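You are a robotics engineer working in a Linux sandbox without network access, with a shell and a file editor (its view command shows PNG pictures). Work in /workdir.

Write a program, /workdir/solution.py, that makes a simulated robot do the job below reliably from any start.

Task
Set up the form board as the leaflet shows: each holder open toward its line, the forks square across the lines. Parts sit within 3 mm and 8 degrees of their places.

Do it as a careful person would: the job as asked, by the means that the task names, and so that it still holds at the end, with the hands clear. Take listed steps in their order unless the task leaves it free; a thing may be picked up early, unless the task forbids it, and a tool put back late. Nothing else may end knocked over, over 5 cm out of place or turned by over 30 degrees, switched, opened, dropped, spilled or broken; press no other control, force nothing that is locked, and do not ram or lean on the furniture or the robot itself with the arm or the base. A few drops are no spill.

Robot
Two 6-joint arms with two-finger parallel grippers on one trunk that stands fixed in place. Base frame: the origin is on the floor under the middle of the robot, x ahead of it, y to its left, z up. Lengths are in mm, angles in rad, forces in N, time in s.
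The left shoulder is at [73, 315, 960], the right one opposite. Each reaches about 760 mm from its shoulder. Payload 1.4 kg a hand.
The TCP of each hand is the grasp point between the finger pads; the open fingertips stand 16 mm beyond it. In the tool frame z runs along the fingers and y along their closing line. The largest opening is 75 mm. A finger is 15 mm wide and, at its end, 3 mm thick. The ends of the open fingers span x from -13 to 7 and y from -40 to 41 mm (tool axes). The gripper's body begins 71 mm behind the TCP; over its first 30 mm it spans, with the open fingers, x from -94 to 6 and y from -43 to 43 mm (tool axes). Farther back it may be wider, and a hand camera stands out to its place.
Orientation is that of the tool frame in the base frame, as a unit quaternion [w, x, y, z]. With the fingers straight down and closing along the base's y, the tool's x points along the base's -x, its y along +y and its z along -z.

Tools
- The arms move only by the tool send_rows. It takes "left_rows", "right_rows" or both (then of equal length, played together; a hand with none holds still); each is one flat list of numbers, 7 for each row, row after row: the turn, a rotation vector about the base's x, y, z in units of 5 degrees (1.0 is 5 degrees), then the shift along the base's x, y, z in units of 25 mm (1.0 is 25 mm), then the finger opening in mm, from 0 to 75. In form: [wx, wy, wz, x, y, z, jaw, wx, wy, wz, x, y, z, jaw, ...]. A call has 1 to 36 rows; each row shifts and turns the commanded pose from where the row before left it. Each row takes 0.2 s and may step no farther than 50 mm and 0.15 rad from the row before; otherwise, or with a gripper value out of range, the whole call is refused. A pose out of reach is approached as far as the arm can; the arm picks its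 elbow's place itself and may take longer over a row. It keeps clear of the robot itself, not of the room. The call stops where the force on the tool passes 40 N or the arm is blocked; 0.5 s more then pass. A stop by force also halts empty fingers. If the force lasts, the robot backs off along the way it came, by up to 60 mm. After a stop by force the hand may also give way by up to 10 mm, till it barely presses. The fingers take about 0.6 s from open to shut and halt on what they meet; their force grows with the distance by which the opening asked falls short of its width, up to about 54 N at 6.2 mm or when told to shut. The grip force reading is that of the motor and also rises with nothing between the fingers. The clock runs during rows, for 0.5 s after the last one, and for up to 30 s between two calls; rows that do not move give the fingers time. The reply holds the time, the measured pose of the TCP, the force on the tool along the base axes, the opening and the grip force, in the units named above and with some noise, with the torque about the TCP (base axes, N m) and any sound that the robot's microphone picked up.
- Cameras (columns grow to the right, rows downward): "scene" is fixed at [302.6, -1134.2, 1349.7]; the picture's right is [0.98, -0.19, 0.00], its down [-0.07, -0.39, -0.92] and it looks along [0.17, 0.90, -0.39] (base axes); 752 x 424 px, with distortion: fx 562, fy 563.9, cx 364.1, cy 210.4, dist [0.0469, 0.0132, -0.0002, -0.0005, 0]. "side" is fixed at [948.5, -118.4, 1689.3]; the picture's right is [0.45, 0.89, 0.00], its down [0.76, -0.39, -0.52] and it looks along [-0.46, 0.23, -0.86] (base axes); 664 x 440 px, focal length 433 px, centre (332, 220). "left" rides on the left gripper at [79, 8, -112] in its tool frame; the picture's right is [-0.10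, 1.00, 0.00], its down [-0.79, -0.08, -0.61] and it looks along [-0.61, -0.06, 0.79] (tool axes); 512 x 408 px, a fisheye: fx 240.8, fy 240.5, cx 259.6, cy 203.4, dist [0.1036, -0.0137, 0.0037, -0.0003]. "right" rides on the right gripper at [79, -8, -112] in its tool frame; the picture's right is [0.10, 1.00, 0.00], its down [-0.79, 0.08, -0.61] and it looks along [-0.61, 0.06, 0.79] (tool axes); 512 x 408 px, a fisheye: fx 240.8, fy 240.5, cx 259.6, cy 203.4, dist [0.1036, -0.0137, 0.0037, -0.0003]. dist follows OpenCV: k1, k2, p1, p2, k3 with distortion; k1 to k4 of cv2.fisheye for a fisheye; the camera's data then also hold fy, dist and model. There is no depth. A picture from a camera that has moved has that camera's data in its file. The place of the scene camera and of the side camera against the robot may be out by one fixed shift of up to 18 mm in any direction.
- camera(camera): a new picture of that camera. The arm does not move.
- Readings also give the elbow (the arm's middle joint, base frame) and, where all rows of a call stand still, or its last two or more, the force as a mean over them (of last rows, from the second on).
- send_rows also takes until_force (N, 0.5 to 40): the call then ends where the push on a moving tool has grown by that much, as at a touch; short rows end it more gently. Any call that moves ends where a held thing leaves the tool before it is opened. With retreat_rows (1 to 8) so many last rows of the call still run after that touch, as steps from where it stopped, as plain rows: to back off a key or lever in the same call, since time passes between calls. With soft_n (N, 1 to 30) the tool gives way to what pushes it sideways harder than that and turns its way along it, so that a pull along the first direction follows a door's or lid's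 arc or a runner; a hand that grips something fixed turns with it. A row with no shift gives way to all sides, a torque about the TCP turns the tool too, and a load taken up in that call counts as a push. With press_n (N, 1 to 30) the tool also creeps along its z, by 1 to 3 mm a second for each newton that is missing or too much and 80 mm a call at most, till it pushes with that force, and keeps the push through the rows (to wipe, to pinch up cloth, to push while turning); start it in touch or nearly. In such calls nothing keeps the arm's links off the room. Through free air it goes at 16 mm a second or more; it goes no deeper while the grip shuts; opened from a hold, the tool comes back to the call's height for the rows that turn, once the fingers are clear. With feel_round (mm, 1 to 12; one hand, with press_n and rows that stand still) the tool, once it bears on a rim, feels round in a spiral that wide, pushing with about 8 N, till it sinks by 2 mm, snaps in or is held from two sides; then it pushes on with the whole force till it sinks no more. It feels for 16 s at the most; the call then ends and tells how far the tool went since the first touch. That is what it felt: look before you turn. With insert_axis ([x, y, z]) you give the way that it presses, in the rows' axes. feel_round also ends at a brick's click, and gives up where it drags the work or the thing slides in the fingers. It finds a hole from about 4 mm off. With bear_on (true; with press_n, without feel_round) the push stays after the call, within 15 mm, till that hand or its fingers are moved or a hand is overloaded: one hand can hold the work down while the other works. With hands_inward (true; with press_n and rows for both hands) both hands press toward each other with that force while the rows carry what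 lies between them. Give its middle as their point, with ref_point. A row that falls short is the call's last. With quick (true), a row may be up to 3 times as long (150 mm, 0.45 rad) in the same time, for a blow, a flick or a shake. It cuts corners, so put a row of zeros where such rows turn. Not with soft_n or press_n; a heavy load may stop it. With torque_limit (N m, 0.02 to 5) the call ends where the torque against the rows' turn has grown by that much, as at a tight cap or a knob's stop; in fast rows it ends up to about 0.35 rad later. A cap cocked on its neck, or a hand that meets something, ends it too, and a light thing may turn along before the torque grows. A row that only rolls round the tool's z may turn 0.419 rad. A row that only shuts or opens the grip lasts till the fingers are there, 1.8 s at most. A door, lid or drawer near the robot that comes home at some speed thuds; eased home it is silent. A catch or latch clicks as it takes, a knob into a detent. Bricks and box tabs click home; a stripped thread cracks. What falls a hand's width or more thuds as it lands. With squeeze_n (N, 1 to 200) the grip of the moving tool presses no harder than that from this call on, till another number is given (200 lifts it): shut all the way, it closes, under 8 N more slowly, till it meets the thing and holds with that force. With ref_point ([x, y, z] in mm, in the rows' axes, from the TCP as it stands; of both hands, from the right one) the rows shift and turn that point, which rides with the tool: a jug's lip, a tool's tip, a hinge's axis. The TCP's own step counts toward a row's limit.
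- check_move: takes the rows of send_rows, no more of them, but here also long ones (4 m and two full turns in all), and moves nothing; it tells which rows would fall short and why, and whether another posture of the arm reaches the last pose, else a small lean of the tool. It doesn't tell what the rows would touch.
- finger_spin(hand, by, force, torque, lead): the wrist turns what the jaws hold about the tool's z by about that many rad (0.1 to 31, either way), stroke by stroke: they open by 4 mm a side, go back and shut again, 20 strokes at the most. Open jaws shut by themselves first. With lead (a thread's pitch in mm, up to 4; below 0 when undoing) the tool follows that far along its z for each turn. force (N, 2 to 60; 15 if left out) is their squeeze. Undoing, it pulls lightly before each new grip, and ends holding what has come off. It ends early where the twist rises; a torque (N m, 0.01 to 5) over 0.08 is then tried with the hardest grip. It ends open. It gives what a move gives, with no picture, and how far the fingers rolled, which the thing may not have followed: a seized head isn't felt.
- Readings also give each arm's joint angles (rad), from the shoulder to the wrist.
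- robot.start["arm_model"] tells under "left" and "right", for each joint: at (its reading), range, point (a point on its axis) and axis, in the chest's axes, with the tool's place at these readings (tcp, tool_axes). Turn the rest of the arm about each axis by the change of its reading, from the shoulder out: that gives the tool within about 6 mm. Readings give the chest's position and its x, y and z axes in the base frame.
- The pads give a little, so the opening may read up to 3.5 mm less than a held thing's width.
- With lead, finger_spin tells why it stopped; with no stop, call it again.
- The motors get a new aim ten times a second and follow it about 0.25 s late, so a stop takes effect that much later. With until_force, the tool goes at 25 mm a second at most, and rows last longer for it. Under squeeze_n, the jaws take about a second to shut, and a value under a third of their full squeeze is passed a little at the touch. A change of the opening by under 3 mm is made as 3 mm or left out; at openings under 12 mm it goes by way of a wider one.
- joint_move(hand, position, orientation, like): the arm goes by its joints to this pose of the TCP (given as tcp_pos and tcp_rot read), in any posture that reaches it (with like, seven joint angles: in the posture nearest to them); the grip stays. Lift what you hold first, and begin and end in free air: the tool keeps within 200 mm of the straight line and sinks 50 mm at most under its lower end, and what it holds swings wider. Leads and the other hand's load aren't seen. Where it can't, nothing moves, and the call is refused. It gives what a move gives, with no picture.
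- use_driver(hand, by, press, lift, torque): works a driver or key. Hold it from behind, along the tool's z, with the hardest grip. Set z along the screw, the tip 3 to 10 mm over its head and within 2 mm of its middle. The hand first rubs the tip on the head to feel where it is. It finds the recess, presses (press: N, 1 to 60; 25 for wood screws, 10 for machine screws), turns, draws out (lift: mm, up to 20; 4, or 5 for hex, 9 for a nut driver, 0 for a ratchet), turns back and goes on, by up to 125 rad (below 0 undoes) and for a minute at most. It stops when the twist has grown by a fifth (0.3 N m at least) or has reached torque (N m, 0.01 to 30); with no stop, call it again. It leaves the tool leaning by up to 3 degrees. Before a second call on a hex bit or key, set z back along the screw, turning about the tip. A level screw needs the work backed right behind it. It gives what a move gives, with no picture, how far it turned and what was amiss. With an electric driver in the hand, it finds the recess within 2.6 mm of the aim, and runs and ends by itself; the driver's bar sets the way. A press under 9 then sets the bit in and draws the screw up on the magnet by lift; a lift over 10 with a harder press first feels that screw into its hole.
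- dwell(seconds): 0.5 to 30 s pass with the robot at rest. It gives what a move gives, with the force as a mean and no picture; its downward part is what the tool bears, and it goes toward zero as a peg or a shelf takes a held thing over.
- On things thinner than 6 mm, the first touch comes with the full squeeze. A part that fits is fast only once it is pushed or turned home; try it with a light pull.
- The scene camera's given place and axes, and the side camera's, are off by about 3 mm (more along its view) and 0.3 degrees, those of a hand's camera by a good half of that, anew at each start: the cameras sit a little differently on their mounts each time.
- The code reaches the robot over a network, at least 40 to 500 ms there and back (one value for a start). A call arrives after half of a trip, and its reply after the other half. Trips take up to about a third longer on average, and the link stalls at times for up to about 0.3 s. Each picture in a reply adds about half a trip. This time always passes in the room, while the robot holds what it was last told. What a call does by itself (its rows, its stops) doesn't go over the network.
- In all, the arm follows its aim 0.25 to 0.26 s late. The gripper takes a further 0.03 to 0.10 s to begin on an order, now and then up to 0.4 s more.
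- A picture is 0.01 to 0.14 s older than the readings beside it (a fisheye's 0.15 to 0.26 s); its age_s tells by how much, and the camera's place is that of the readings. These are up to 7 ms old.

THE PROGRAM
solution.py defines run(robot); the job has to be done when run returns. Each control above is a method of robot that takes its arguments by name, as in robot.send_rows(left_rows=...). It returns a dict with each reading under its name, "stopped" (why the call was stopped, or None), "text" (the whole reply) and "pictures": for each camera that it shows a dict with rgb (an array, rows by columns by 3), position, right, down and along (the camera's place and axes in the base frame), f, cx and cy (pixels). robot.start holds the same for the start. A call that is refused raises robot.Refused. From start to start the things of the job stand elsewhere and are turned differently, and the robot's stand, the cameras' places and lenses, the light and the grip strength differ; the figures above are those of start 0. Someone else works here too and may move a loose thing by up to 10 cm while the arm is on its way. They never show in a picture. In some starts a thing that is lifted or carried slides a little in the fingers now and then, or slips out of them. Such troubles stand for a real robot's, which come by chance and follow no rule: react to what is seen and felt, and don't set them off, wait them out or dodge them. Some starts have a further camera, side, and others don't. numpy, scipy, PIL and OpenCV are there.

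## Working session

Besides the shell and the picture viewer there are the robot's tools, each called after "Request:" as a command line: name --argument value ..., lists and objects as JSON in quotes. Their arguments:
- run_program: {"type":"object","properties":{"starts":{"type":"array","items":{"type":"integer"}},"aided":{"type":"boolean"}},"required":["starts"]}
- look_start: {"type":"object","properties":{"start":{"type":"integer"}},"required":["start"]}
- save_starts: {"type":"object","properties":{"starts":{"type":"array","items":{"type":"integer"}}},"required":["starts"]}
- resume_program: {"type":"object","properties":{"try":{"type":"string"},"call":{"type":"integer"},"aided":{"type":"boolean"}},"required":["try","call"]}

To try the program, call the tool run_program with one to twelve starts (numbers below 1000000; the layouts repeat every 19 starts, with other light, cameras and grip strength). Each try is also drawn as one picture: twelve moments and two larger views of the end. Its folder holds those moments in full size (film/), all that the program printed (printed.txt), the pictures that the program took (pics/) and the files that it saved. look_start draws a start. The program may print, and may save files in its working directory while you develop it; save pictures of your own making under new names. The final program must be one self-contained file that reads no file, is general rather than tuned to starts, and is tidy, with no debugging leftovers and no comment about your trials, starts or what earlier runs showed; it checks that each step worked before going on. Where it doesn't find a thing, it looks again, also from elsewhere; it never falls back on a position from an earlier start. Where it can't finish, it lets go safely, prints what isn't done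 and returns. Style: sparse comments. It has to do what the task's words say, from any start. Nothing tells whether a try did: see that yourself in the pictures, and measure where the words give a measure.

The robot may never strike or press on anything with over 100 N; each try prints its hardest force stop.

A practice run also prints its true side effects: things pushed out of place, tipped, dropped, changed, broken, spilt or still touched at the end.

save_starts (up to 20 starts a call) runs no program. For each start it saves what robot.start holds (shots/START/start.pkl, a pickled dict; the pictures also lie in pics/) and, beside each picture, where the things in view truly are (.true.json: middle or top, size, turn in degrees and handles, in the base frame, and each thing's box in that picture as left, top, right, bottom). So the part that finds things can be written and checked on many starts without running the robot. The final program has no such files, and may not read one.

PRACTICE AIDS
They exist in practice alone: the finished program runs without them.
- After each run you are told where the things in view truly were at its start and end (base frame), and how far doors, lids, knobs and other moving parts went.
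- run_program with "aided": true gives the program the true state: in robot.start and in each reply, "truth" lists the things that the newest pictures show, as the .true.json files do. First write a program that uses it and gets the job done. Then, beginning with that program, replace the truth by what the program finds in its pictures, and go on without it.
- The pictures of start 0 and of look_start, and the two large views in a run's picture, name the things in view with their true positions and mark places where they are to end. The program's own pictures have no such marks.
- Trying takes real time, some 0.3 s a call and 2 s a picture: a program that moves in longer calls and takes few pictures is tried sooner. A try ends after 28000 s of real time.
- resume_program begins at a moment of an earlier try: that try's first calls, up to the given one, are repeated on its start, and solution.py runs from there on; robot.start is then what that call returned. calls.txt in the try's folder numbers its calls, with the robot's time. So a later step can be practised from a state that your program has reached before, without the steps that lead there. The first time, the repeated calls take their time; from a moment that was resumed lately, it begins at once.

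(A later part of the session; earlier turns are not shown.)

```bash
cd /workdir && cut -c1-200 runs/011_start21/log.txt | grep -v '^\[[0-9]*\]     ' | head -150
```

```text
[36] stock 15 {} open 15 leaflet [246.  85.] views 18
[36] === red [ -14 -455    6] tilt 0 right cost 4.4 tool tilt 53 grasp at [  0. -13.  12.] dir [ 0.   0.8 -0.6] y [-1.  0.  0.] DIRECT [  0. 200.   0.] t 82 cpu 19
[39] before pick red [ -14.4 -454.9    6.9] tilt 0 yaw -75.6 [1.1  0.75 0.55 0.25] err [-0.4  0.1  0.7] tilt 0/0 dyaw 0.4 
[42] at grasp [ 0.01 -0.17 -0.17 -1.77 -0.62  0.07] opening 68
[43] gripped 45.2 of 45.6
[44] hold fresh w 45.2 change [-0.2 -0.6 -0.1 -0.9  0.1 -0.7] [0.47 0.41 0.96] noreg 0.0 err [-0.   0.6  2. ] tilt 1/0 dyaw -0.3
[45] replanned [ 16.92 144.52  14.  ] 5.210851642426822
[47] hold later w 45.2 change [ 0.   0.4 -0.2  0.4  0.2  0.3] [0.68 0.47 0.98] reg 0.1 err [-0.1 -0.7 -0.7] tilt 1/2 dyaw 0.4
[47] review black [ 24.76 308.16   8.86] [ 0.41 -0.17  0.92  0.81] [ 0.49  0.5  -0.16  0.11] [0.48 0.1 ]
[52] review black [ 75.02 307.98   8.26] [ 0.11 -0.06  0.66  0.49] [ 0.22  0.25 -0.05  0.03] [0.67 0.05]
[52] released red [ 18.7 143.3  25.9] tilt 0 yaw -55.0 [1.11 0.82 0.42 0.25] err [ 0.7  0.3 -0.3] tilt 0/0 dyaw 0.0 
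[52] === red [ 18 143  25] tilt 0 left cost 0.2 tool tilt 0 grasp at [-9.  0. 16.] dir [ 0.  0. -1.] y [0. 1. 0.] DIRECT [  0. 200.   0.] t 128 cpu 22
[55] before pick red [ 18.2 143.1  26. ] tilt 0 yaw -54.9 [1.05 0.77 0.43 0.25] err [ 0.2  0.1 -0.2] tilt 0/0 dyaw 0.1 
[58] at grasp [ 0.06 -0.03 -0.07 -0.44 -0.85  0.51] opening 58
[59] gripped 35.2 of 35.6
[60] hold fresh w 35.2 change [ 0.  -0.2  0.2 -0.5  0.1 -0.2] [0.71 0.33 0.94] reg 0.1 err [ 0.5 -0.9 -1. ] tilt 0/0 dyaw 0.0
[63] hold later w 35.2 change [ 0.  -0.1  0.2 -0.  -0.   0.1] [0.73 0.36 0.96] reg 0.1 err [ 0.5 -0.2 -0.4] tilt 0/0 dyaw -0.1
[67] over [-0.91 -0.32  2.85]
[68] first [-0.15  0.13  5.7 ] [-0.1 -0.4  1.7]
[69] home [0.06 0.07 0.42] [-1.1  0.2  3.2]
[72] released red [ -0.1 200.   11.9] tilt 0 yaw -90.4 [1.06 0.75 0.42 0.25] err [-0.1 -0.  -0.3] tilt 0/0 dyaw -0.4 SITS
[72] === blue [-183 -245    1] tilt 42 right cost 8.2 tool tilt 3 grasp at [ 0. 13. 12.] dir [-0.  -0.7 -0.7] y [-1.  0.  0.] RELAY [-61.  30.  14.] t 167 cpu 25
[75] before pick blue [-183.  -245.     1.1] tilt 42 yaw -121.8 [1.19 0.88 0.47 0.25] err [ 0.4 -0.5  0. ] tilt 42/42 dyaw 0.2 
[78] at grasp [ 0.07  0.07  0.06 -0.02 -1.03  0.21] opening 57
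[79] gripped 45.2 of 45.6
[80] hold fresh w 45.2 change [-0.   0.3  0.2 -0.1  0.2 -0. ] [0.89 0.52 0.97] reg 0.1 err [-0.  -0.1 -0.4] tilt 42/43 dyaw 0.0
[83] hold later w 45.2 change [ 0.5 -1.9  0.4 -0.5  0.   0.5] [0.63 0.47 0.97] reg 0.1 err [ 0.1 -0.5 -1. ] tilt 2/1 dyaw 0.5
[88] released blue [-60.1  29.2  25.9] tilt 0 yaw 73.4 [0.98 0.62 0.49 0.25] err [-0.1  0.3 -0.3] tilt 0/0 dyaw 0.4 
[88] === blue [-60  29  25] tilt 0 left cost 0.6 tool tilt 30 grasp at [ 0.  0. 16.] dir [-0.5  0.  -0.9] y [-0. -1.  0.] DIRECT [118.  70.   0.] t 203 cpu 27
[91] before pick blue [-60.   29.2  25.9] tilt 0 yaw 73.1 [1.04 0.7  0.5  0.25] err [-0.   0.2 -0.3] tilt 0/0 dyaw 0.1 
[94] at grasp [-0.39 -0.22  0.21 -1.18  1.8  -0.19] opening 58
[95] gripped 35.2 of 35.6
[96] hold fresh w 35.2 change [ 0.1  1.   0.3  0.3 -0.   0.1] [0.48 0.36 0.93] reg 0.5 err [ 0.4 -0.4  0. ] tilt 1/1 dyaw -0.2
[99] hold later w 35.2 change [-0.1 -0.3  0.1 -0.  -0.  -0. ] [0.52 0.34 0.92] reg 0.3 err [ 0.4  0.2 -0.4] tilt 0/1 dyaw -0.3
[103] over [-0.51 -0.05  2.65]
[104] first [-0.92  0.43  5.8 ] [-1.9 -0.2  1.9]
[105] home [-0.41  0.02  1.55] [-4.4  2.7  3.8]
[106] home [ 0.18 -0.09  1.67] [-7.1  2.9  2.7]
[107] home [0.09 0.11 1.1 ] [-8.7  5.1  5.1]
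[110] released blue [118.   69.8  11.8] tilt 0 yaw -179.7 [1.2  0.9  0.49 0.25] err [ 0.  -0.2 -0.4] tilt 0/0 dyaw 0.3 SITS
[110] === yellow [ 173 -314   -1] tilt 89 right cost 10.4 tool tilt 24 grasp at [ 0. 13. 12.] dir [-0.  -0.9  0.4] y [ 1. -0.  0.] RELAY [-113. -430.   -8.] t 249 cpu 29
[113] before pick yellow [ 174.1 -314.6   -1.7] tilt 89 yaw 83.3 [0.85 0.66 0.36 0.07] err [-0.1 -0.1  0.3] tilt 89/90 dyaw -0.7 
[116] at grasp [ 0.07 -0.58 -0.05 -2.42 -0.7   0.44] opening 68
[117] gripped 45.2 of 45.6
[118] hold fresh w 45.2 change [ 0.1  1.1 -0.   0.1  0.   0.1] [0.61 0.35 0.96] noreg 0.0 err [-0.9 -0.1 -0.6] tilt 90/90 dyaw 0.2
[121] hold later w 44.8 change [  2.9 -57.3  -0.4  -8.8  -0.3   8.1] [0.16 0.24 0.95] noreg 0.0 err [5.6 2.8 8.8] tilt 13/37 dyaw -1.7
[121] review green [-172.96 -359.85    6.05] [0.41 0.13 0.99 1.05] [0.78 0.62 0.22 0.07] [3.93 0.09]
[126] review yellow [-105.13 -426.2     0.74] [0.3  0.11 1.   0.85] [0.89 0.73 0.18 0.03] [4.89 0.04]
[126] released yellow [-107.2 -430.4    0.7] tilt 42 yaw 114.5 [0.89 0.73 0.19 0.25] err [ 5.2  3.4 -0.4] tilt 42/90 dyaw -1.5 
[126] === yellow [-107 -430    0] tilt 42 right cost 2.2 tool tilt 35 grasp at [ 0. 13. 12.] dir [-0.  -0.1 -1. ] y [ 1. -0.  0.] DIRECT [ -90. -202.    0.] t 287 cpu 31
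[128] review yellow [-107.21 -430.43    0.69] [0.26 0.03 1.   0.89] [1.01 0.66 0.52 0.12] [4.76 0.76]
[128] before pick yellow [-110.4 -434.4    0.7] tilt 86 yaw 114.9 [1.   0.63 0.48 0.25] err [ 0.8 -1.2  2.4] tilt 86/90 dyaw -1.1 
[128] === yellow [-110 -434    0] tilt 86 right cost 3.3 tool tilt 34 grasp at [ 0. 13. 12.] dir [-0.  -0.8 -0.6] y [ 1. -0.  0.] DIRECT [ -90. -202.    0.] t 292 cpu 32
[130] before pick yellow [-110.5 -434.1    0.2] tilt 86 yaw 115.5 [0.98 0.66 0.49 0.25] err [ 0.7 -0.9  1.9] tilt 86/90 dyaw -0.5 
[131] at grasp [ 0.08  0.21 -0.2   0.77 -0.39 -1.68] opening 68
[132] gripped 45.6 of 45.6
[133] hold fresh w 45.6 change [ 0.1  0.4  0.1  0.9 -0.1  0.8] [0.66 0.41 0.96] reg 0.1 err [ 0.5 -0.8  1. ] tilt 86/90 dyaw -0.4
[136] hold later w 45.6 change [-0.9  3.6 -0.4  0.7  0.9  0.4] [0.66 0.29 0.98] noreg 0.0 err [-0.5 -0.6  0.2] tilt 4/5 dyaw -3.4
[136] replanned [-62.23   8.62  12.04] 6.54965652818092
[138] hold later w 45.6 change [-0.9  0.  -0.4 -0.   0.1 -0.2] [0.7  0.3  0.98] reg 0.6 err [ 0.   0.3 -0.1] tilt 44/44 dyaw -2.1
[143] released yellow [-54.9   4.4  21.3] tilt 45 yaw 69.1 [1.   0.6  0.4  0.25] err [-0.7  0.5  0.4] tilt 45/42 dyaw 1.1 
[143] === yellow [-54   4  21] tilt 45 right cost 2.5 tool tilt 8 grasp at [ 0. 13. 12.] dir [-0.  -0.6 -0.8] y [ 1. -0.  0.] DIRECT [ -90. -202.    0.] t 321 cpu 35
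[145] before pick yellow [-54.4   3.9  20.7] tilt 45 yaw 68.4 [1.02 0.67 0.43 0.25] err [-0.2 -0.  -0.3] tilt 45/42 dyaw 0.4 
[146] at grasp [-0.05  0.04  0.01 -0.69 -0.42  0.09] opening 68
[147] gripped 45.2 of 45.6
[148] hold fresh w 45.2 change [ 0.1 -0.7 -0.2 -0.3 -0.  -0.2] [0.62 0.37 0.92] reg 0.5 err [-0.1 -0.2 -0.9] tilt 44/42 dyaw 0.5
[151] hold later w 45.2 change [-0.1  0.8 -0.1  0.2  0.   0.2] [0.62 0.36 0.92] reg 0.5 err [ 0.8  0.2 -0.4] tilt 1/1 dyaw 0.0
[155] over [-0.2   0.33  3.15]
[156] first [ 0.58 -0.29  5.8 ] [0.6 1.5 1.3]
[157] home [ 0.53  0.07 -0.13] [-2.4 -0.8  9. ]
[160] released yellow [ -90.  -202.    10.9] tilt 0 yaw 89.7 [1.04 0.81 0.4  0.25] err [-0.   0.  -1.3] tilt 0/0 dyaw -0.3 SITS
[160] === green [-172 -359    6] tilt 0 right cost 1.0 tool tilt 15 grasp at [-9.  0. 16.] dir [-0.3  0.  -1. ] y [0. 1. 0.] DIRECT [  80. -200.    0.] t 349 cpu 36
[162] before pick green [-173.1 -359.7    6.2] tilt 0 yaw -57.1 [1.05 0.83 0.46 0.25] err [-0.1  0.3 -0. ] tilt 0/0 dyaw -0.1 
[163] at grasp [-0.34 -0.36 -0.22 -0.73  0.38  1.1 ] opening 58
[164] gripped 35.2 of 35.6
[165] hold fresh w 35.2 change [ 0.2  1.5 -0.1 -0.5 -0.  -0.4] [0.33 0.21 0.96] reg 0.2 err [ 0.6 -0.6 -0.1] tilt 2/0 dyaw 0.3
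[168] hold later w 35.2 change [-0.1 -2.3  0.1 -0.3  0.   1.1] [0.58 0.25 0.96] reg 0.1 err [-0.6 -0.  -1.6] tilt 2/2 dyaw -0.3
[169] over [-0.15 -0.35  2.71]
[170] first [ 0.45 -0.16 10.1 ] [-0.2  1.   1.8]
[171] hold later w 35.2 change [-0.1 -0.2 -0.1  0.1 -0.1 -0.2] [0.56 0.28 0.96] reg 0.2 err [ 0.1  0.1 -1.1] tilt 1/1 dyaw -0.0
[176] over [-0.73  0.95  1.07]
[177] first [-0.45  1.35  4.97] [-0.3 -0.2  1. ]
[178] home [-0.61  0.4  -1.13] [-4.9 -2.5  1.9]
[181] released green [  80.2 -200.1   12.3] tilt 0 yaw 135.5 [0.8  0.53 0.36 0.25] err [ 0.2 -0.1  0.1] tilt 0/0 dyaw 0.5 SITS
[181] === white [-107  472    8] tilt 0 left cost 0.4 tool tilt 7 grasp at [ 0.  0. 17.] dir [ 0.1  0.  -1. ] y [0. 1. 0.] DIRECT [ 0. 22.  0.] t 387 cpu 39
[184] before pick white [-107.2  472.5    8.6] tilt 0 yaw -25.7 [1.   0.71 0.46 0.25] err [-0.2  0.5  0.5] tilt 0/0 dyaw 0.0 
[186] at grasp [ 0.01 -0.02  0.07  0.84  0.65 -0.06] opening 46
[187] gripped 22.4 of 24
[188] hold fresh w 22.4 change [-0.1 -0.6 -0.  -0.2  0.  -0.1] [0.41 0.19 0.9 ] reg 0.1 err [ 0.2 -0.3  0.5] tilt 1/0 dyaw 0.0
[191] hold later w 22.4 change [-0.3  2.5  0.   0.   0.4 -0.2] [0.07 0.11 0.92] reg 0.6 err [0.3 0.2 0.2] tilt 2/1 dyaw 0.0
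[195] over [-1.02 -1.14  3.13]
[196] first [0.1  0.35 9.72] [-0.8  0.3  1.9]
[197] hold later w 22.4 change [-0.1  1.6  0.   0.2 -0.1  0.4] [0.05 0.09 0.87] reg 0.3 err [ 0.6  0.6 -1. ] tilt 2/1 dyaw 0.0
[202] over [-2.24 -0.38  2.63]
[203] first [-4.34  1.12 12.69] [ 3.8 -3.2  6. ]
[204] hold REST w 22.4 change [ 0.2 -2.2 -0.  -0.3  0.1 -0.5] [0.09 0.04 0.91] reg 0.2 err [ 0.9  0.1 -0.2] tilt 2/4 dyaw 0.0
[209] over [-2.39 -0.04  3.59]
[210] first [-2.67  0.19 13.71] [-4.3  2.2  4.2]
[211] hold REST w 22.4 change [-0.   0.4 -0.  -0.  -0.2  0.4] [0.06 0.08 0.91] reg 0.2 err [ 0.5  0.  -0.5] tilt 1/1 dyaw 0.0
[216] over [-1.4   0.93  2.6 ]
[217] first [0.47 0.28 6.  ] [-0.9  0.   1.9]
[218] home [0.65 0.18 0.53] [-4.2  4.2  2.6]
[221] review white [ 0. 22. 14.] [0.13 0.08 0.99 1.  ] [0.23 0.15 0.13 0.01] [7.66 2.92]
[221] released white [ 0.1 21.9 13.7] tilt 0 yaw 0.3 [0.23 0.13 0.08 0.25] err [ 0.1 -0.1 -0.4] tilt 0/0 dyaw 0.0 SITS
[221] === white [ 95 443   8] tilt 0 left cost 0.5 tool tilt 22 grasp at [ 0.  0. 17.] dir [ 0.4  0.  -0.9] y [0. 1. 0.] DIRECT [ -90. -148.    0.] t 454 cpu 43
[223] before pick white [ 95.6 443.5   8.4] tilt 0 yaw 62.7 [0.9  0.7  0.38 0.25] err [-0.4  0.5  0.3] tilt 0/0 dyaw 0.0 
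[226] at grasp [ 0.04  0.12 -0.18  1.79 -0.3   0.97] opening 46
[227] gripped 22.4 of 24
[228] hold fresh w 22.4 change [-0.1  1.5  0.  -0.   0.  -0. ] [0.32 0.16 0.93] reg 0.4 err [-0.   0.1  1. ] tilt 1/0 dyaw 0.0
[228] review black [ 24.76 308.16   8.86] [-0.14  0.04  0.6   0.81] [ 0.12 -0.06  0.03  0.03] [3.66 0.18]
[231] hold later w 22.4 change [-0.1 -0.7  0.  -0.  -0.1 -0.1] [0.05 0.05 0.93] reg 0.3 err [ 0.3 -0.2 -0.3] tilt 1/2 dyaw 0.0
[235] over [ 0.51 -0.68  3.32]
[236] first [0.21 0.65 4.14] [-3.   4.6  0.6]
[237] home [-0.12 -0.47  0.52] [ 3.2 -3.8  5.3]
[240] review white [ -90. -148.   14.] [0.09 0.09 0.98 0.9 ] [0.23 0.16 0.1  0.08] [0.3 0. ]
[240] released white [ -89.9 -148.    13.8] tilt 0 yaw -3.9 [0.21 0.11 0.07 0.25] err [ 0.1  0.  -0.3] tilt 0/0 dyaw 0.0 SITS
[240] === orange [-179  149   22] tilt 0 right cost 1.0 tool tilt 30 grasp at [ 0.  0. 24.] dir [-0.5  0.  -0.9] y [0. 1. 0.] DIRECT [  29. -108.    0.] t 489 cpu 47
[243] before pick orange [-179.8  148.8   22. ] tilt 0 yaw -69.2 [0.91 0.69 0.36 0.25] err [ 0.2 -0.2 -0.4] tilt 0/0 dyaw 0.0 
[246] at grasp [-0.01 -0.3  -0.11 -0.7  -0.52  0.07] opening 42
[247] gripped 11.4 of 13
[248] hold fresh w 11.4 change [ 0.1  0.1  0.  -0.   0.1  0.2] [0.4  0.18 0.9 ] reg 0.4 err [-0.1 -0.2 -1.1] tilt 0/0 dyaw 0.0
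[251] hold later w 11.4 change [ 0.   0.   0.  -0.5  0.   0.9] [0.36 0.13 0.89] reg 0.6 err [-0.7 -0.2 -2. ] tilt 0/0 dyaw 0.0
[255] over [-1.6   0.18  4.53]
[256] first [ 0.3   0.48 11.06] [2.  0.8 1.4]
[257] hold REST w 11.4 change [-0.1 -0.1  0.   1.1 -0.  -1.9] [0.36 0.14 0.86] reg 0.5 err [-0.3 -0.2  1.1] tilt 0/0 dyaw 0.0
[262] over [0.4  1.28 4.48]
[263] first [-0.28 -1.3   7.75] [0.3 0.  1.1]
[264] home [ 0.31 -0.35  1.47] [-1.   0.3  3.2]
[267] review white [ -89.94 -147.98   13.84] [0.01 0.12 0.92 0.21] [0.18 0.16 0.01 0.04] [10.58  2.32]
[267] released orange [  28.8 -107.9   27.2] tilt 0 yaw 0.4 [0.55 0.37 0.25 0.25] err [-0.2  0.1 -1.2] tilt 0/0 dyaw 0.0 SITS
[267] === orange [ 16 443  22] tilt 0 left cost 1.0 tool tilt 30 grasp at [ 0.  0. 24.] dir [-0.5  0.  -0.9] y [0. 1. 0.] DIRECT [25. 94.  0.] t 544 cpu 51
[270] before pick orange [ 16.4 443.   22.2] tilt 0 yaw -167.6 [0.84 0.6  0.39 0.25] err [ 0.4  0.  -1.2] tilt 0/0 dyaw 0.0 
[273] at grasp [ 0.27 -0.01  0.05 -1.64 -1.12 -0.79] opening 42
[274] gripped 11.4 of 13
[275] hold fresh w 11.4 change [ 0.1 -0.2  0.1 -0.5  0.1 -0.2] [0.37 0.25 0.73] reg 0.2 err [-0.1  0.1 -0.7] tilt 1/0 dyaw 0.0
[278] hold later w 11.4 change [-0.   0.2  0.1 -0.4 -0.   0.6] [0.37 0.18 0.74] reg 0.3 err [-0.3 -0.1 -2.1] tilt 0/0 dyaw 0.0
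[282] over [-2.9   1.91  1.4 ]
[283] first [0.21 0.44 5.38] [-5.1  0.9 -0.1]
[284] home [ 0.59 -0.12 -0.72] [-4.1  1.7  2.8]
[287] review white [ 0.12 21.9  13.69] [0.06 0.09 1.   0.23] [ 0.26  0.29 -0.06  0.08] [16.65  2.57]
[287] released orange [25.2 94.2 27.3] tilt 0 yaw 4.2 [0.65 0.37 0.18 0.25] err [ 0.2  0.3 -1.1] tilt 0/0 dyaw 0.0 SITS
[287] === orange [ 47 277   2] tilt 63 left cost 4.7 tool tilt 18 grasp at [ 0.  0. 24.] dir [-0.7  0.  -0.7] y [0. 1. 0.] DIRECT [-27. -12.   0.] t 586 cpu 55
[289] before pick orange [ 46.8 277.8   2.6] tilt 63 yaw 134.7 [1.   0.86 0.36 0.12] err [-0.2 -0.8 -0.3] tilt 63/62 dyaw 0.0 
[291] at grasp [ 0.2   0.05  0.09  0.16 -0.81 -0.04] opening 42
[292] gripped 11.4 of 13
[293] hold fresh w 11.4 change [ 0.1  0.3  0.  -0.8  0.1 -0.2] [0.33 0.19 0.87] reg 0.4 err [-0.  -0.7  0. ] tilt 63/62 dyaw 0.0
[296] hold later w 11.6 change [ 0.   0.6 -0.   0.1  0.   0.1] [0.31 0.2  0.89] reg 0.3 err [ 0.5 -0.3 -2.2] tilt 0/0 dyaw 0.0
[300] over [-2.51 -1.2   3.42]
[301] first [-0.31 -0.34  8.11] [-1.6  3.4  2.1]
[302] home [-0.71  0.13 -0.76] [-3.   4.9  2.3]
```

View /workdir/runs/011_start21/film.png

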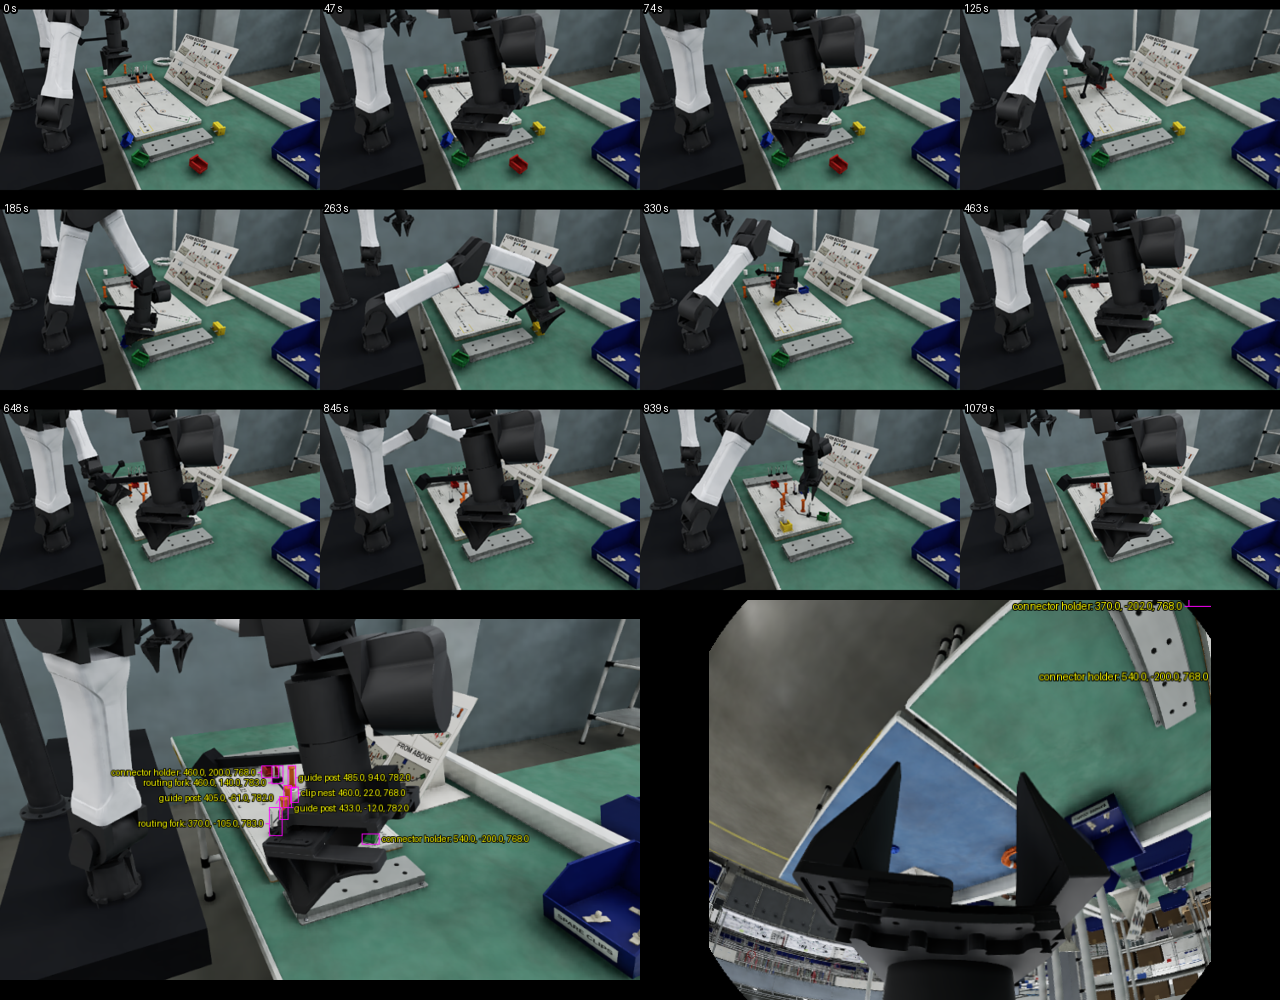

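```bash
cd /workdir && cat > dev/lg.sh <<'EOF'
#!/bin/bash
# lg.sh RUN FROM TO [grep-v pattern]
awk -F'[][]' -v a=$2 -v b=$3 '$2>=a && $2<=b || $2==""' /workdir/runs/$1/log.txt | grep -v -E "${4:-ZZZ}" | sed -E 's/ +/ /g; s/\[ /[/g; s/ \]/]/g' | cut -c1-190
EOF
chmod +x dev/lg.sh; dev/lg.sh 011_start21 303 600 'at grasp|gripped|before pick|hold fresh|over |home '
```

```text
[305] released orange [-27. -12.3 26.5] tilt 0 yaw 0.5 [0.72 0.51 0.19 0.25] err [-0. -0.2 -1.9] tilt 0/0 dyaw 0.0 SITS
[305] === orange [140 277 2] tilt 62 left cost 11.2 tool tilt 16 grasp at [0. 0. 24.] dir [-0.8 0. -0.6] y [0. 1. 0.] RELAY [-75. 35. 0.] t 625 cpu 60
[315] hold later w 11.4 change [-0.1 -2.7 -0.2 -2.3 -0. 2.] [0.39 0.2 0.76] reg 0.3 err [1.2 0.5 -4.8] tilt 3/4 dyaw 0.0
[320] first [0.55 -0.38 9.36] [-1.3 1.6 3.2]
[324] review white [-89.94 -147.98 13.84] [0.04 0.07 0.98 0.21] [0.31 0.2 0.06 0.03] [18.32 2.17]
[324] released orange [-75. 34.8 26.4] tilt 0 yaw 3.3 [0.68 0.46 0.31 0.25] err [0. -0.2 -2.] tilt 0/0 dyaw 0.0 
[324] === orange [-74 34 26] tilt 0 right cost 0.8 tool tilt 30 grasp at [0. 0. 24.] dir [-0.5 0. -0.9] y [0. 1. 0.] DIRECT [-55. -61. 0.] t 662 cpu 65
[327] review white [-89.94 -147.98 13.84] [0.02 0.02 0.96 0.21] [0.31 0.2 0.09 0.01] [18.54 2.21]
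[330] review white [-89.94 -147.98 13.84] [0.07 0.01 0.91 0.21] [0.31 0.32 -0.04 0.09] [15.05 1.51]
[334] hold later w 11.6 change [0.1 0.3 0.1 0.1 -0. -0.] [0.38 0.13 0.89] reg 0.6 err [-0.1 0.5 -2.4] tilt 0/1 dyaw 0.0
[337] first [0.47 0.2 7.91] [0. -1.1 1.3]
[341] released orange [-55.2 -61. 27.9] tilt 0 yaw -1.5 [0.69 0.48 0.3 0.25] err [-0.2 0. -0.5] tilt 0/0 dyaw 0.0 SITS
[341] === black [75 307 8] tilt 0 left cost 3.1 tool tilt 15 grasp at [5. 0. 12.] dir [0.3 0. -1.] y [0. 1. 0.] DIRECT [66. 70. 0.] t 709 cpu 69
[351] hold later w 12.8 change [0.1 3.5 -0.3 0.1 0. -0.3] [0.43 0.32 0.9] reg 0.1 err [0.5 0.4 -0.2] tilt 3/5 dyaw 0.5
[351] review orange [-27.04 -12.26 26.54] [0.01 0.02 0.71 0.72] [0.15 0.11 0.06 0.25] [1.67 0.]
[356] first [-0.02 -0.55 11.46] [-5.9 3.4 2.6]
[357] hold REST w 12.8 change [1.2 19.6 1.3 1.4 -0.5 0.3] [0.33 0.21 0.94] reg 0.5 err [-0.2 -4.1 -1.4] tilt 19/2 dyaw -0.5
[357] review orange [-27.04 -12.26 26.54] [-0.07 -0.03 0.63 0.72] [0. 0. 0. 0.] [31.92 2.72]
[357] review white [0.12 21.9 13.69] [0.04 -0.01 0.74 0.23] [0.14 0.12 0.01 0.04] [1.45 1.68]
[359] replanned [-75. 35. 0.] 7.574758858048904
[361] hold later w 12.8 change [-0.5 -17.9 -0.4 -1.6 0.3 0.5] [0.24 0.09 0.91] reg 0.4 err [0.5 0.6 -0.1] tilt 17/17 dyaw -0.8
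[366] first [-0.23 0.38 4.64] [-0.8 1.3 0.9]
[370] released black [-75. 35. 7.5] tilt 0 yaw 30.3 [0.85 0.52 0.5 0.25] err [-0.1 0. 0.1] tilt 0/0 dyaw 0.3 
[370] === black [24 308 8] tilt 0 left cost 3.4 tool tilt 8 grasp at [-5. 0. 12.] dir [0.1 0. -1.] y [0. 1. 0.] DIRECT [66. 70. 0.] t 768 cpu 75
[378] hold later w 12.8 change [0.6 33.8 2.1 2.6 -0.2 0.4] [0.29 0.23 0.91] reg 0.2 err [0.3 4.6 -3.5] tilt 33/6 dyaw -2.2
[378] replanned [80. 150. 0.] 8.77559095018879
[380] hold later w 12.8 change [-0.3 -25.1 -0.9 -2.3 0.2 -1.2] [0.23 0.12 0.85] reg 0.7 err [0.1 -0.4 1.5] tilt 25/27 dyaw -1.0
[385] first [-0.8 0.88 1.31] [-4.8 1.9 1.1]
[391] released black [80.3 150.1 8.2] tilt 0 yaw 90.3 [0.78 0.38 0.54 0.25] err [0.3 0.1 0.8] tilt 0/0 dyaw -0.7 
[391] === black [80 150 8] tilt 0 left cost 3.7 tool tilt 8 grasp at [0. 0. 12.] dir [-0.1 0. -1.] y [0. 1. 0.] DIRECT [66. 70. 0.] t 816 cpu 81
[401] hold later w 12.8 change [-0.2 3.6 0.5 0.2 0.1 -0.7] [0.28 0.2 0.88] reg 0.6 err [0.2 3.3 0.8] tilt 4/9 dyaw -1.3
[406] first [1.91 -0.46 13.94] [4.1 -1.8 4.9]
[407] hold REST w 12.8 change [-0.1 -2.3 0. 0. 0.1 0.7] [0.24 0.2 0.88] reg 0.2 err [-0.3 2.4 -0.3] tilt 2/11 dyaw -1.0
[413] first [1.27 -1.33 11.49] [-3. 1.8 1.3]
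[414] hold REST w 12.8 change [-0.1 1.7 0.1 0.3 0.1 -1.3] [0.29 0.19 0.87] reg 0.8 err [0.4 3.3 0.9] tilt 2/9 dyaw -1.0
[420] first [-0.48 4.42 15.08] [-2.9 1.4 5.3]
[421] hold REST w 12.8 change [-0.1 0.9 0.1 -0. 0. 1.] [0.27 0.14 0.88] reg 0.2 err [0.5 3.1 0.6] tilt 1/12 dyaw -1.2
[427] first [0.46 -3.05 13.64] [1.8 -0.6 1.5]
[428] hold REST w 12.8 change [-0.1 0. 0. -0.1 -0. -0.5] [0.29 0.18 0.88] reg 1.0 err [-0.8 3.1 1.] tilt 0/12 dyaw -0.9
[434] first [0.58 6.19 13.96] [4.2 -1.4 5.7]
[435] hold REST w 12.8 change [0. -2.6 -0. -0.1 0.1 0.6] [0.31 0.16 0.87] reg 0.3 err [0.6 2.4 0.3] tilt 3/12 dyaw -0.8
[441] first [-0.02 -3.12 6.53] [-0.8 0.1 2.5]
[447] review black [66. 70. 8.] [0.19 0.29 1. 0.75] [0.68 0.4 0.4 0.25] [0.56 0.01]
[447] released black [66.4 70. 9.] tilt 0 yaw 89.5 [0.56 0.3 0.39 0.25] err [0.4 -0.1 1.6] tilt 0/0 dyaw -0.5 SITS
[447] === black [-75 35 7] tilt 0 right cost 2.7 tool tilt 15 grasp at [-5. 0. 12.] dir [0.3 0. -1.] y [0. 1. 0.] DIRECT [35. -155. 0.] t 899 cpu 87
[457] hold later w 12.8 change [-0. 0. -0.1 -0.4 0. -1.5] [0.43 0.34 0.85] reg 2.0 err [0.1 -0.1 0.5] tilt 0/1 dyaw -0.1
[457] review white [0.12 21.9 13.69] [0.07 0.03 0.82 0.23] [0.18 0.14 0.05 0.05] [3.5 1.6]
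[462] first [0.46 -0.58 8.24] [0. -0.6 2.6]
[466] review white [0.12 21.9 13.69] [0.08 -0. 0.91 0.23] [0.21 0.18 0.03 0.08] [4.36 1.69]
[466] released black [34.8 -154.9 8.5] tilt 0 yaw 44.5 [0.81 0.47 0.4 0.25] err [-0.2 0.1 1.1] tilt 0/0 dyaw -0.5 SITS
[466] === black [24 362 8] tilt 0 left cost 1.8 tool tilt 0 grasp at [-5. 0. 12.] dir [0. 0. -1.] y [0. 1. 0.] DIRECT [0. 140. 0.] t 939 cpu 91
[469] review black [125.08 362.14 8.83] [0.04 0.19 0.62 0.65] [0.29 0.21 0.3 0.17] [0.71 0.01]
[469] review black [75.06 362.1 9.04] [0.12 0.19 0.76 0.86] [0.68 0.44 0.26 0.25] [0.89 0.02]
[477] hold later w 12.8 change [-0. 5.9 0. 0.6 0.2 -1.] [0.32 0.16 0.81] reg 0.3 err [-0. -0.1 1.8] tilt 6/4 dyaw 0.0
[482] first [-1. 1.29 5.17] [0.4 -0.2 1.9]
[488] released black [0. 139.9 8.5] tilt 0 yaw -0.5 [0.68 0.42 0.32 0.25] err [0. -0. 1.1] tilt 0/0 dyaw -0.5 SITS
[488] === black [75 362 9] tilt 0 left cost 2.5 tool tilt 22 grasp at [-5. 0. 12.] dir [0.4 0. -0.9] y [0. 1. 0.] DIRECT [0. -75. 0.] t 981 cpu 94
[497] hold later w 12.8 change [-0. 1.2 -0.2 0. 0.1 -0.2] [0.36 0.17 0.91] reg 0.3 err [0.3 -0. 1.] tilt 1/0 dyaw 0.1
[497] review green [80.15 -200.09 12.31] [0.05 0.22 0.78 0.8] [0.29 0.04 0.3 0.09] [0.34 0.01]
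[502] first [-0.77 1.2 5.37] [-3.1 3.1 1.1]
[506] review green [80.15 -200.09 12.31] [0.11 0.2 0.78 0.8] [0.28 0.09 0.29 0.08] [0.31 0.01]
[506] review white [0.12 21.9 13.69] [0.02 0.08 0.76 0.23] [0.16 0.26 -0.01 0.01] [14.51 1.91]
[506] released black [0. -75.2 8.4] tilt 0 yaw 0.1 [0.78 0.5 0.41 0.25] err [-0. -0.2 1.] tilt 0/0 dyaw 0.1 SITS
[506] === black [125 362 8] tilt 0 left cost 2.2 tool tilt 15 grasp at [-5. 0. 12.] dir [0.3 0. -1.] y [0. 1. 0.] DIRECT [-90. -105. 0.] t 1014 cpu 97
[516] hold later w 12.8 change [0. -7.7 0.2 -0.7 -0.1 0.7] [0.34 0.14 0.85] reg 1.6 err [-0.2 0.1 0.3] tilt 7/7 dyaw 0.4
[521] first [0.36 0.21 9.01] [-1.3 1. 1.]
[525] released black [-90. -105.5 8.4] tilt 0 yaw -0.1 [0.79 0.46 0.42 0.25] err [-0.1 -0.5 1.] tilt 0/0 dyaw -0.1 SITS
[527] review black [66.43 69.95 9.02] [-0.03 0.07 0.7 0.56] [0.22 0.06 0.07 0.25] [7.53 0.45]
[527] review white [0.12 21.9 13.69] [0.04 0.09 1. 0.23] [0.31 0.25 -0.01 0.15] [17.12 2.92]
[529] review white [0.12 21.9 13.69] [0.05 0.1 1. 0.23] [0.29 0.21 0.04 0.12] [14.21 2.97]
[529] review white [-89.94 -147.98 13.84] [-0.04 -0.03 0.81 0.21] [0.23 0.25 0.06 0.02] [19.49 1.25]
[532] review white [-89.94 -147.98 13.84] [0.02 0.05 0.99 0.21] [0.37 0.4 -0.08 0.06] [24.81 2.59]
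[534] review black [34.79 -154.88 8.52] [0.23 0.22 1. 0.81] [0.6 0.35 0.29 0.25] [0.48 0.]
[534] stock 15 {} open 0 leaflet [246. 85.] views 45
[534] red [-0.1 200.3 11.3] tilt 0 yaw -89.7 [1.21 0.93 0.47 0.25]
[534] blue [117.9 69.9 12.] tilt 0 yaw 179.3 [0.87 0.69 0.38 0.25]
[534] yellow [-90.1 -201.9 12.1] tilt 0 yaw 90.5 [1.05 0.83 0.45 0.25]
[534] green [79.7 -199.9 11.6] tilt 0 yaw 134.4 [0.63 0.45 0.32 0.25]
[534] orange [25.1 94.2 27.8] tilt 0 yaw 6.0 [0.83 0.64 0.34 0.25]
[534] orange [-27.3 -12.1 27.8] tilt 0 yaw 0.9 [0.85 0.69 0.28 0.25]
[534] orange [-55.3 -61.1 27.7] tilt 0 yaw -0.7 [0.82 0.68 0.29 0.25]
[534] orange [28.7 -107.9 27.9] tilt 0 yaw -1.7 [0.71 0.63 0.3 0.25]
[534] black [66.1 70. 8.8] tilt 0 yaw 90.9 [0.39 0.31 0.18 0.25]
[534] black [-90.1 -105.3 9.] tilt 0 yaw -1.4 [0.82 0.69 0.23 0.25]
[534] black [0.2 140.5 8.2] tilt 0 yaw -0.4 [0.58 0.43 0.23 0.25]
[534] black [34.7 -154.9 9.] tilt 0 yaw 45.6 [0.53 0.38 0.27 0.25]
[534] black [0. -75.1 8.7] tilt 0 yaw 0.7 [0.76 0.64 0.23 0.25]
[534] white [-0.3 22. 13.8] tilt 0 yaw -0.7 [0.15 0.07 0.1 0.25]
[534] white [-89.9 -147.9 14.] tilt 0 yaw -8.3 [0.1 0.04 0.11 0.25]
```

```bash
cd /workdir && dev/lg.sh 011_start19 0 2000 | grep -E '===|TROUBLE|replanned|stock|Error|released' | cut -c1-150 | head -70
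```

```text
[34] stock 14 {'black': 1} open 15 leaflet [218. -79.] views 17
[36] === red [-21 -438 6] tilt 0 right cost 4.1 tool tilt 0 grasp at [-9. 0. 16.] dir [0. 0. -1.] y [-0. -1. 0.] RELAY [-90. -202. 0.] t 100 cpu 18
[61] released red [-89.9 -201.9 12.1] tilt 0 yaw -90.0 [1.24 0.82 0.52 0.25] err [0.1 0.1 -0.1] tilt 0/0 dyaw -0.0 
[61] === red [-89 -201 12] tilt 0 left cost 0.5 tool tilt 22 grasp at [-9. 0. 16.] dir [0.4 0. -0.9] y [0. 1. 0.] DIRECT [0. 200. 0.] t 148 cpu 20
[90] released red [0.1 200. 11.4] tilt 0 yaw -89.8 [0.99 0.64 0.38 0.25] err [0.1 -1. -0.8] tilt 0/0 dyaw -0.8 SITS
[90] === blue [73 -432 5] tilt 0 right cost 5.9 tool tilt 38 grasp at [9. 0. 16.] dir [-0.6 0. -0.8] y [-0. -1. 0.] RELAY [80. -200. 0.] t 205 cpu 22
[110] released blue [80.1 -200. 12.2] tilt 0 yaw 135.4 [1.06 0.78 0.43 0.25] err [0.1 -0. 0.] tilt 0/0 dyaw -0.6 
[110] === blue [80 -200 12] tilt 0 left cost 1.4 tool tilt 45 grasp at [9. 0. 16.] dir [-0.7 0. -0.7] y [-0. -1. 0.] DIRECT [118. 70. 0.] t 248 cpu 24
[119] replanned [-58.77 111.88 14.] 5.173758549858679
[126] released blue [-57.6 111.9 25.9] tilt 0 yaw 103.0 [0.95 0.53 0.41 0.25] err [0.4 -0.1 -0.3] tilt 0/0 dyaw -0.0 
[126] === blue [-57 111 25] tilt 0 left cost 0.6 tool tilt 30 grasp at [9. 0. 16.] dir [-0.5 0. -0.9] y [-0. -1. 0.] DIRECT [118. 70. 0.] t 288 cpu 26
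[144] released blue [118.1 69.9 11.8] tilt 0 yaw 179.7 [1.04 0.81 0.4 0.25] err [0. -0.1 -0.4] tilt 0/0 dyaw -0.3 SITS
[144] === yellow [151 -391 6] tilt 0 right cost 0.7 tool tilt 38 grasp at [-9. 0. 16.] dir [0.6 0. -0.8] y [0. 1. 0.] DIRECT [-90. -202. 0.] t 320 cpu
[154] TROUBLE Stopped('stopped in row 5 (right hand): the held thing left the tool; the commanded pose is now the measured one')
[157] === yellow [78 -386 2] tilt 89 right cost 4.8 tool tilt 52 grasp at [0. 0. 16.] dir [-0.6 0. -0.8] y [0. 1. 0.] RELAY [-90. -202. 0.] t 348 cpu 
[177] released yellow [-90. -201.6 12.8] tilt 0 yaw -90.1 [1.09 0.8 0.41 0.25] err [-0. -0.6 0.6] tilt 0/0 dyaw -0.1 
[177] === yellow [-90 -201 12] tilt 0 right cost 0.5 tool tilt 15 grasp at [-9. 0. 16.] dir [0.3 -0. -1.] y [-0. -1. 0.] DIRECT [-90. -202. 0.] t 388 
[194] released yellow [-89.9 -202.1 12.2] tilt 0 yaw 90.0 [1.25 0.77 0.47 0.25] err [0.1 -0.1 0.] tilt 0/0 dyaw 0.0 SITS
[194] === green [-197 -328 -2] tilt 89 right cost 11.2 tool tilt 37 grasp at [0. -13. 12.] dir [-0.6 0.8 -0.] y [0. 0. 1.] RELAY [-110. 62. 23.] t 428
[209] released green [-113.5 72.7 23.] tilt 90 yaw 36.3 [0.63 0.51 0.33 0.25] err [0. -0.2 0.] tilt 90/90 dyaw 91.3 
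[209] === green [-113 72 22] tilt 90 left cost 4.7 tool tilt 38 grasp at [9. 0. 16.] dir [-0.8 0. -0.6] y [-0. -1. 0.] DIRECT [80. -200. 0.] t 464 cpu
[250] released green [80. -200.1 10.9] tilt 0 yaw 135.3 [0.55 0.41 0.26 0.25] err [0. -0.1 -1.3] tilt 0/0 dyaw 0.3 SITS
[250] === white [-192 133 8] tilt 0 left cost 0.4 tool tilt 7 grasp at [0. 0. 17.] dir [0.1 0. -1.] y [0. 1. 0.] DIRECT [0. 22. 0.] t 538 cpu 41
[290] released white [-0.2 21.9 13.5] tilt 0 yaw 6.5 [0.2 0.09 0.18 0.25] err [-0.2 -0.2 -0.6] tilt 0/0 dyaw 0.0 SITS
[290] === white [47 254 8] tilt 0 left cost 0.5 tool tilt 15 grasp at [0. 0. 22.] dir [0.3 0. -1.] y [0. 1. 0.] DIRECT [-90. -148. 0.] t 607 cpu 45
[309] released white [-90.3 -148.1 14.2] tilt 0 yaw 3.3 [0.2 0.11 0.05 0.25] err [-0.4 -0.1 0.1] tilt 0/0 dyaw 0.0 SITS
[309] === orange [-181 32 22] tilt 0 right cost 1.2 tool tilt 30 grasp at [0. 0. 24.] dir [-0.5 0. -0.9] y [0. 1. 0.] DIRECT [29. -108. 0.] t 643 cpu 
[362] replanned [29. -108. 0.] 0.5955790251137872
[374] released orange [28.7 -107.6 28.] tilt 0 yaw -1.4 [0.68 0.49 0.28 0.25] err [-0.3 0.4 -0.4] tilt 0/0 dyaw 0.0 SITS
[374] === orange [-147 467 22] tilt 0 left cost 0.9 tool tilt 30 grasp at [0. 0. 24.] dir [-0.5 0. -0.9] y [0. 1. 0.] DIRECT [25. 94. 0.] t 769 cpu 59
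[394] released orange [25. 93.8 27.8] tilt 0 yaw 2.5 [0.57 0.36 0.21 0.25] err [0. -0.2 -0.6] tilt 0/0 dyaw 0.0 SITS
[394] === orange [-177 328 22] tilt 0 left cost 1.1 tool tilt 30 grasp at [0. 0. 24.] dir [-0.5 0. -0.9] y [0. 1. 0.] DIRECT [-27. -12. 0.] t 814 cpu 
[448] replanned [-27. -12. 0.] 0.7659600714976987
[487] released orange [-26.4 -12.2 27.] tilt 0 yaw 2.6 [0.57 0.4 0.25 0.25] err [0.5 -0.2 -1.4] tilt 0/0 dyaw 0.0 SITS
[487] === orange [168 439 22] tilt 0 left cost 3.5 tool tilt 52 grasp at [0. 0. 16.] dir [0.8 0. -0.6] y [0. 1. 0.] DIRECT [-55. -61. 0.] t 965 cpu 72
[506] released orange [-55. -61.2 28.] tilt 0 yaw 5.3 [1.02 0.79 0.41 0.25] err [0. -0.1 -0.4] tilt 0/0 dyaw 0.0 SITS
[506] === black [25 308 9] tilt 0 left cost 9.7 tool tilt 7 grasp at [-5. 0. 12.] dir [0.1 0. -1.] y [0. 1. 0.] RELAY [-75. 35. 0.] t 1005 cpu 75
[526] released black [-74.9 34.9 8.3] tilt 0 yaw 29.1 [0.7 0.38 0.47 0.25] err [0.1 -0.1 0.9] tilt 0/0 dyaw -0.9 
[526] === black [-74 34 8] tilt 0 left cost 4.4 tool tilt 7 grasp at [5. 0. 12.] dir [-0.1 0. -1.] y [0. 1. 0.] DIRECT [66. 70. 0.] t 1045 cpu 79
[579] replanned [-75. 35. 0.] 8.284260748133219
[592] released black [-75.1 34.9 8.5] tilt 0 yaw 89.6 [0.8 0.41 0.53 0.25] err [-0.1 -0. 1.1] tilt 0/0 dyaw -0.4 
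[592] === NO STEP black [([-75, 34, 8], 2), ([24, 362, 8], 1), ([75, 308, 8], 1), ([74, 362, 8], 1), ([125, 362, 9], 1)]
[596] === NO STEP black [([-75, 34, 8], 2), ([24, 362, 8], 1), ([74, 308, 8], 1), ([74, 362, 8], 1), ([124, 362, 8], 1)]
[600] === black [-75 34 9] tilt 0 right cost 2.8 tool tilt 30 grasp at [0. 0. 12.] dir [0.5 0. -0.9] y [0. 1. 0.] DIRECT [35. -155. 0.] t 1186 cpu 96
[651] replanned [-90. -105. 0.] 6.96599300385955
[662] released black [-90. -104.6 8.7] tilt 0 yaw -0.9 [0.82 0.48 0.54 0.25] err [-0. 0.4 1.2] tilt 0/0 dyaw 0.1 SITS
[662] === black [24 362 9] tilt 0 left cost 8.5 tool tilt 23 grasp at [0. 0. 12.] dir [0.4 0. -0.9] y [0. 1. 0.] RELAY [-75. 35. 0.] t 1299 cpu 104
[682] released black [-74.8 34.9 8.3] tilt 0 yaw 59.3 [0.82 0.38 0.6 0.25] err [0.2 -0.1 0.9] tilt 0/0 dyaw -0.7 
[682] === black [-74 34 8] tilt 0 right cost 3.0 tool tilt 23 grasp at [-5. 0. 12.] dir [0.4 0. -0.9] y [0. 1. 0.] DIRECT [35. -155. 0.] t 1343 cpu 10
[733] replanned [35. -155. 0.] 11.734784405654796
[760] released black [35. -155. 8.3] tilt 0 yaw 29.5 [0.67 0.42 0.37 0.25] err [-0. -0. 0.8] tilt 0/0 dyaw 0.5 
[760] === black [34 -154 8] tilt 0 right cost 6.8 tool tilt 15 grasp at [5. 0. 12.] dir [0.3 0. -1.] y [0. 1. 0.] DIRECT [35. -155. 0.] t 1484 cpu 122
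[760] === black [34 -154 8] tilt 0 right cost 22.7 tool tilt 23 grasp at [-5. 0. 12.] dir [0.4 0. -0.9] y [0. 1. 0.] RELAY [35. -155. 0.] t 1484 cpu 1
[806] released black [35. -154.8 8.4] tilt 0 yaw -0.9 [0.74 0.41 0.54 0.25] err [-0.1 -0.8 1.] tilt 0/0 dyaw 0.1 
[806] === black [34 -154 8] tilt 0 right cost 6.8 tool tilt 15 grasp at [5. 0. 12.] dir [0.3 0. -1.] y [0. 1. 0.] DIRECT [35. -155. 0.] t 1559 cpu 128
[806] === black [34 -154 8] tilt 0 right cost 23.4 tool tilt 38 grasp at [-5. 0. 12.] dir [0.6 0. -0.8] y [0. 1. 0.] RELAY [35. -155. 0.] t 1559 cpu 1
[834] released black [35.1 -154.9 8.6] tilt 0 yaw 59.3 [0.8 0.47 0.44 0.25] err [0. 0. 1.2] tilt 0/0 dyaw 0.3 
[834] === black [35 -154 8] tilt 0 right cost 22.5 tool tilt 23 grasp at [-5. 0. 12.] dir [0.4 0. -0.9] y [0. 1. 0.] RELAY [35. -155. 0.] t 1611 cpu 1
[842] replanned [35. -155. 0.] 21.479979518995492
[855] released black [35. -155. 8.] tilt 0 yaw 59.9 [0.73 0.37 0.35 0.25] err [0. 0. 0.5] tilt 0/0 dyaw 0.9 
[855] === black [35 -154 7] tilt 0 right cost 22.9 tool tilt 23 grasp at [-5. 0. 12.] dir [0.4 0. -0.9] y [0. 1. 0.] RELAY [35. -155. 0.] t 1649 cpu 1
[863] replanned [35. -155. 0.] 20.852673042320603
[874] released black [35. -154.9 8.6] tilt 0 yaw 60.4 [0.74 0.37 0.37 0.25] err [-0. 0.1 1.2] tilt 0/0 dyaw 0.4 
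[874] === black [34 -154 8] tilt 0 right cost 22.6 tool tilt 23 grasp at [-5. 0. 12.] dir [0.4 0. -0.9] y [0. 1. 0.] RELAY [35. -155. 0.] t 1683 cpu 1
[882] replanned [35. -155. 0.] 21.057761238998758
[895] released black [35.2 -155.1 8.2] tilt 0 yaw 59.5 [0.63 0.36 0.35 0.25] err [0.1 -0.1 0.8] tilt 0/0 dyaw 0.5 
[895] === black [35 -155 8] tilt 0 right cost 22.7 tool tilt 23 grasp at [-5. 0. 12.] dir [0.4 0. -0.9] y [0. 1. 0.] RELAY [35. -155. 0.] t 1722 cpu 1
[914] released black [35. -155.2 8.4] tilt 0 yaw -2.0 [0.76 0.43 0.54 0.25] err [-0.1 -0.2 1.] tilt 0/0 dyaw 0.0 
[914] === black [35 -155 8] tilt 0 right cost 23.4 tool tilt 38 grasp at [-5. 0. 12.] dir [0.6 0. -0.8] y [0. 1. 0.] RELAY [35. -155. 0.] t 1758 cpu 1
[940] released black [34.9 -154.9 8.8] tilt 0 yaw 59.3 [0.75 0.46 0.47 0.25] err [-0.1 -0.9 1.3] tilt 0/0 dyaw 0.3 
```

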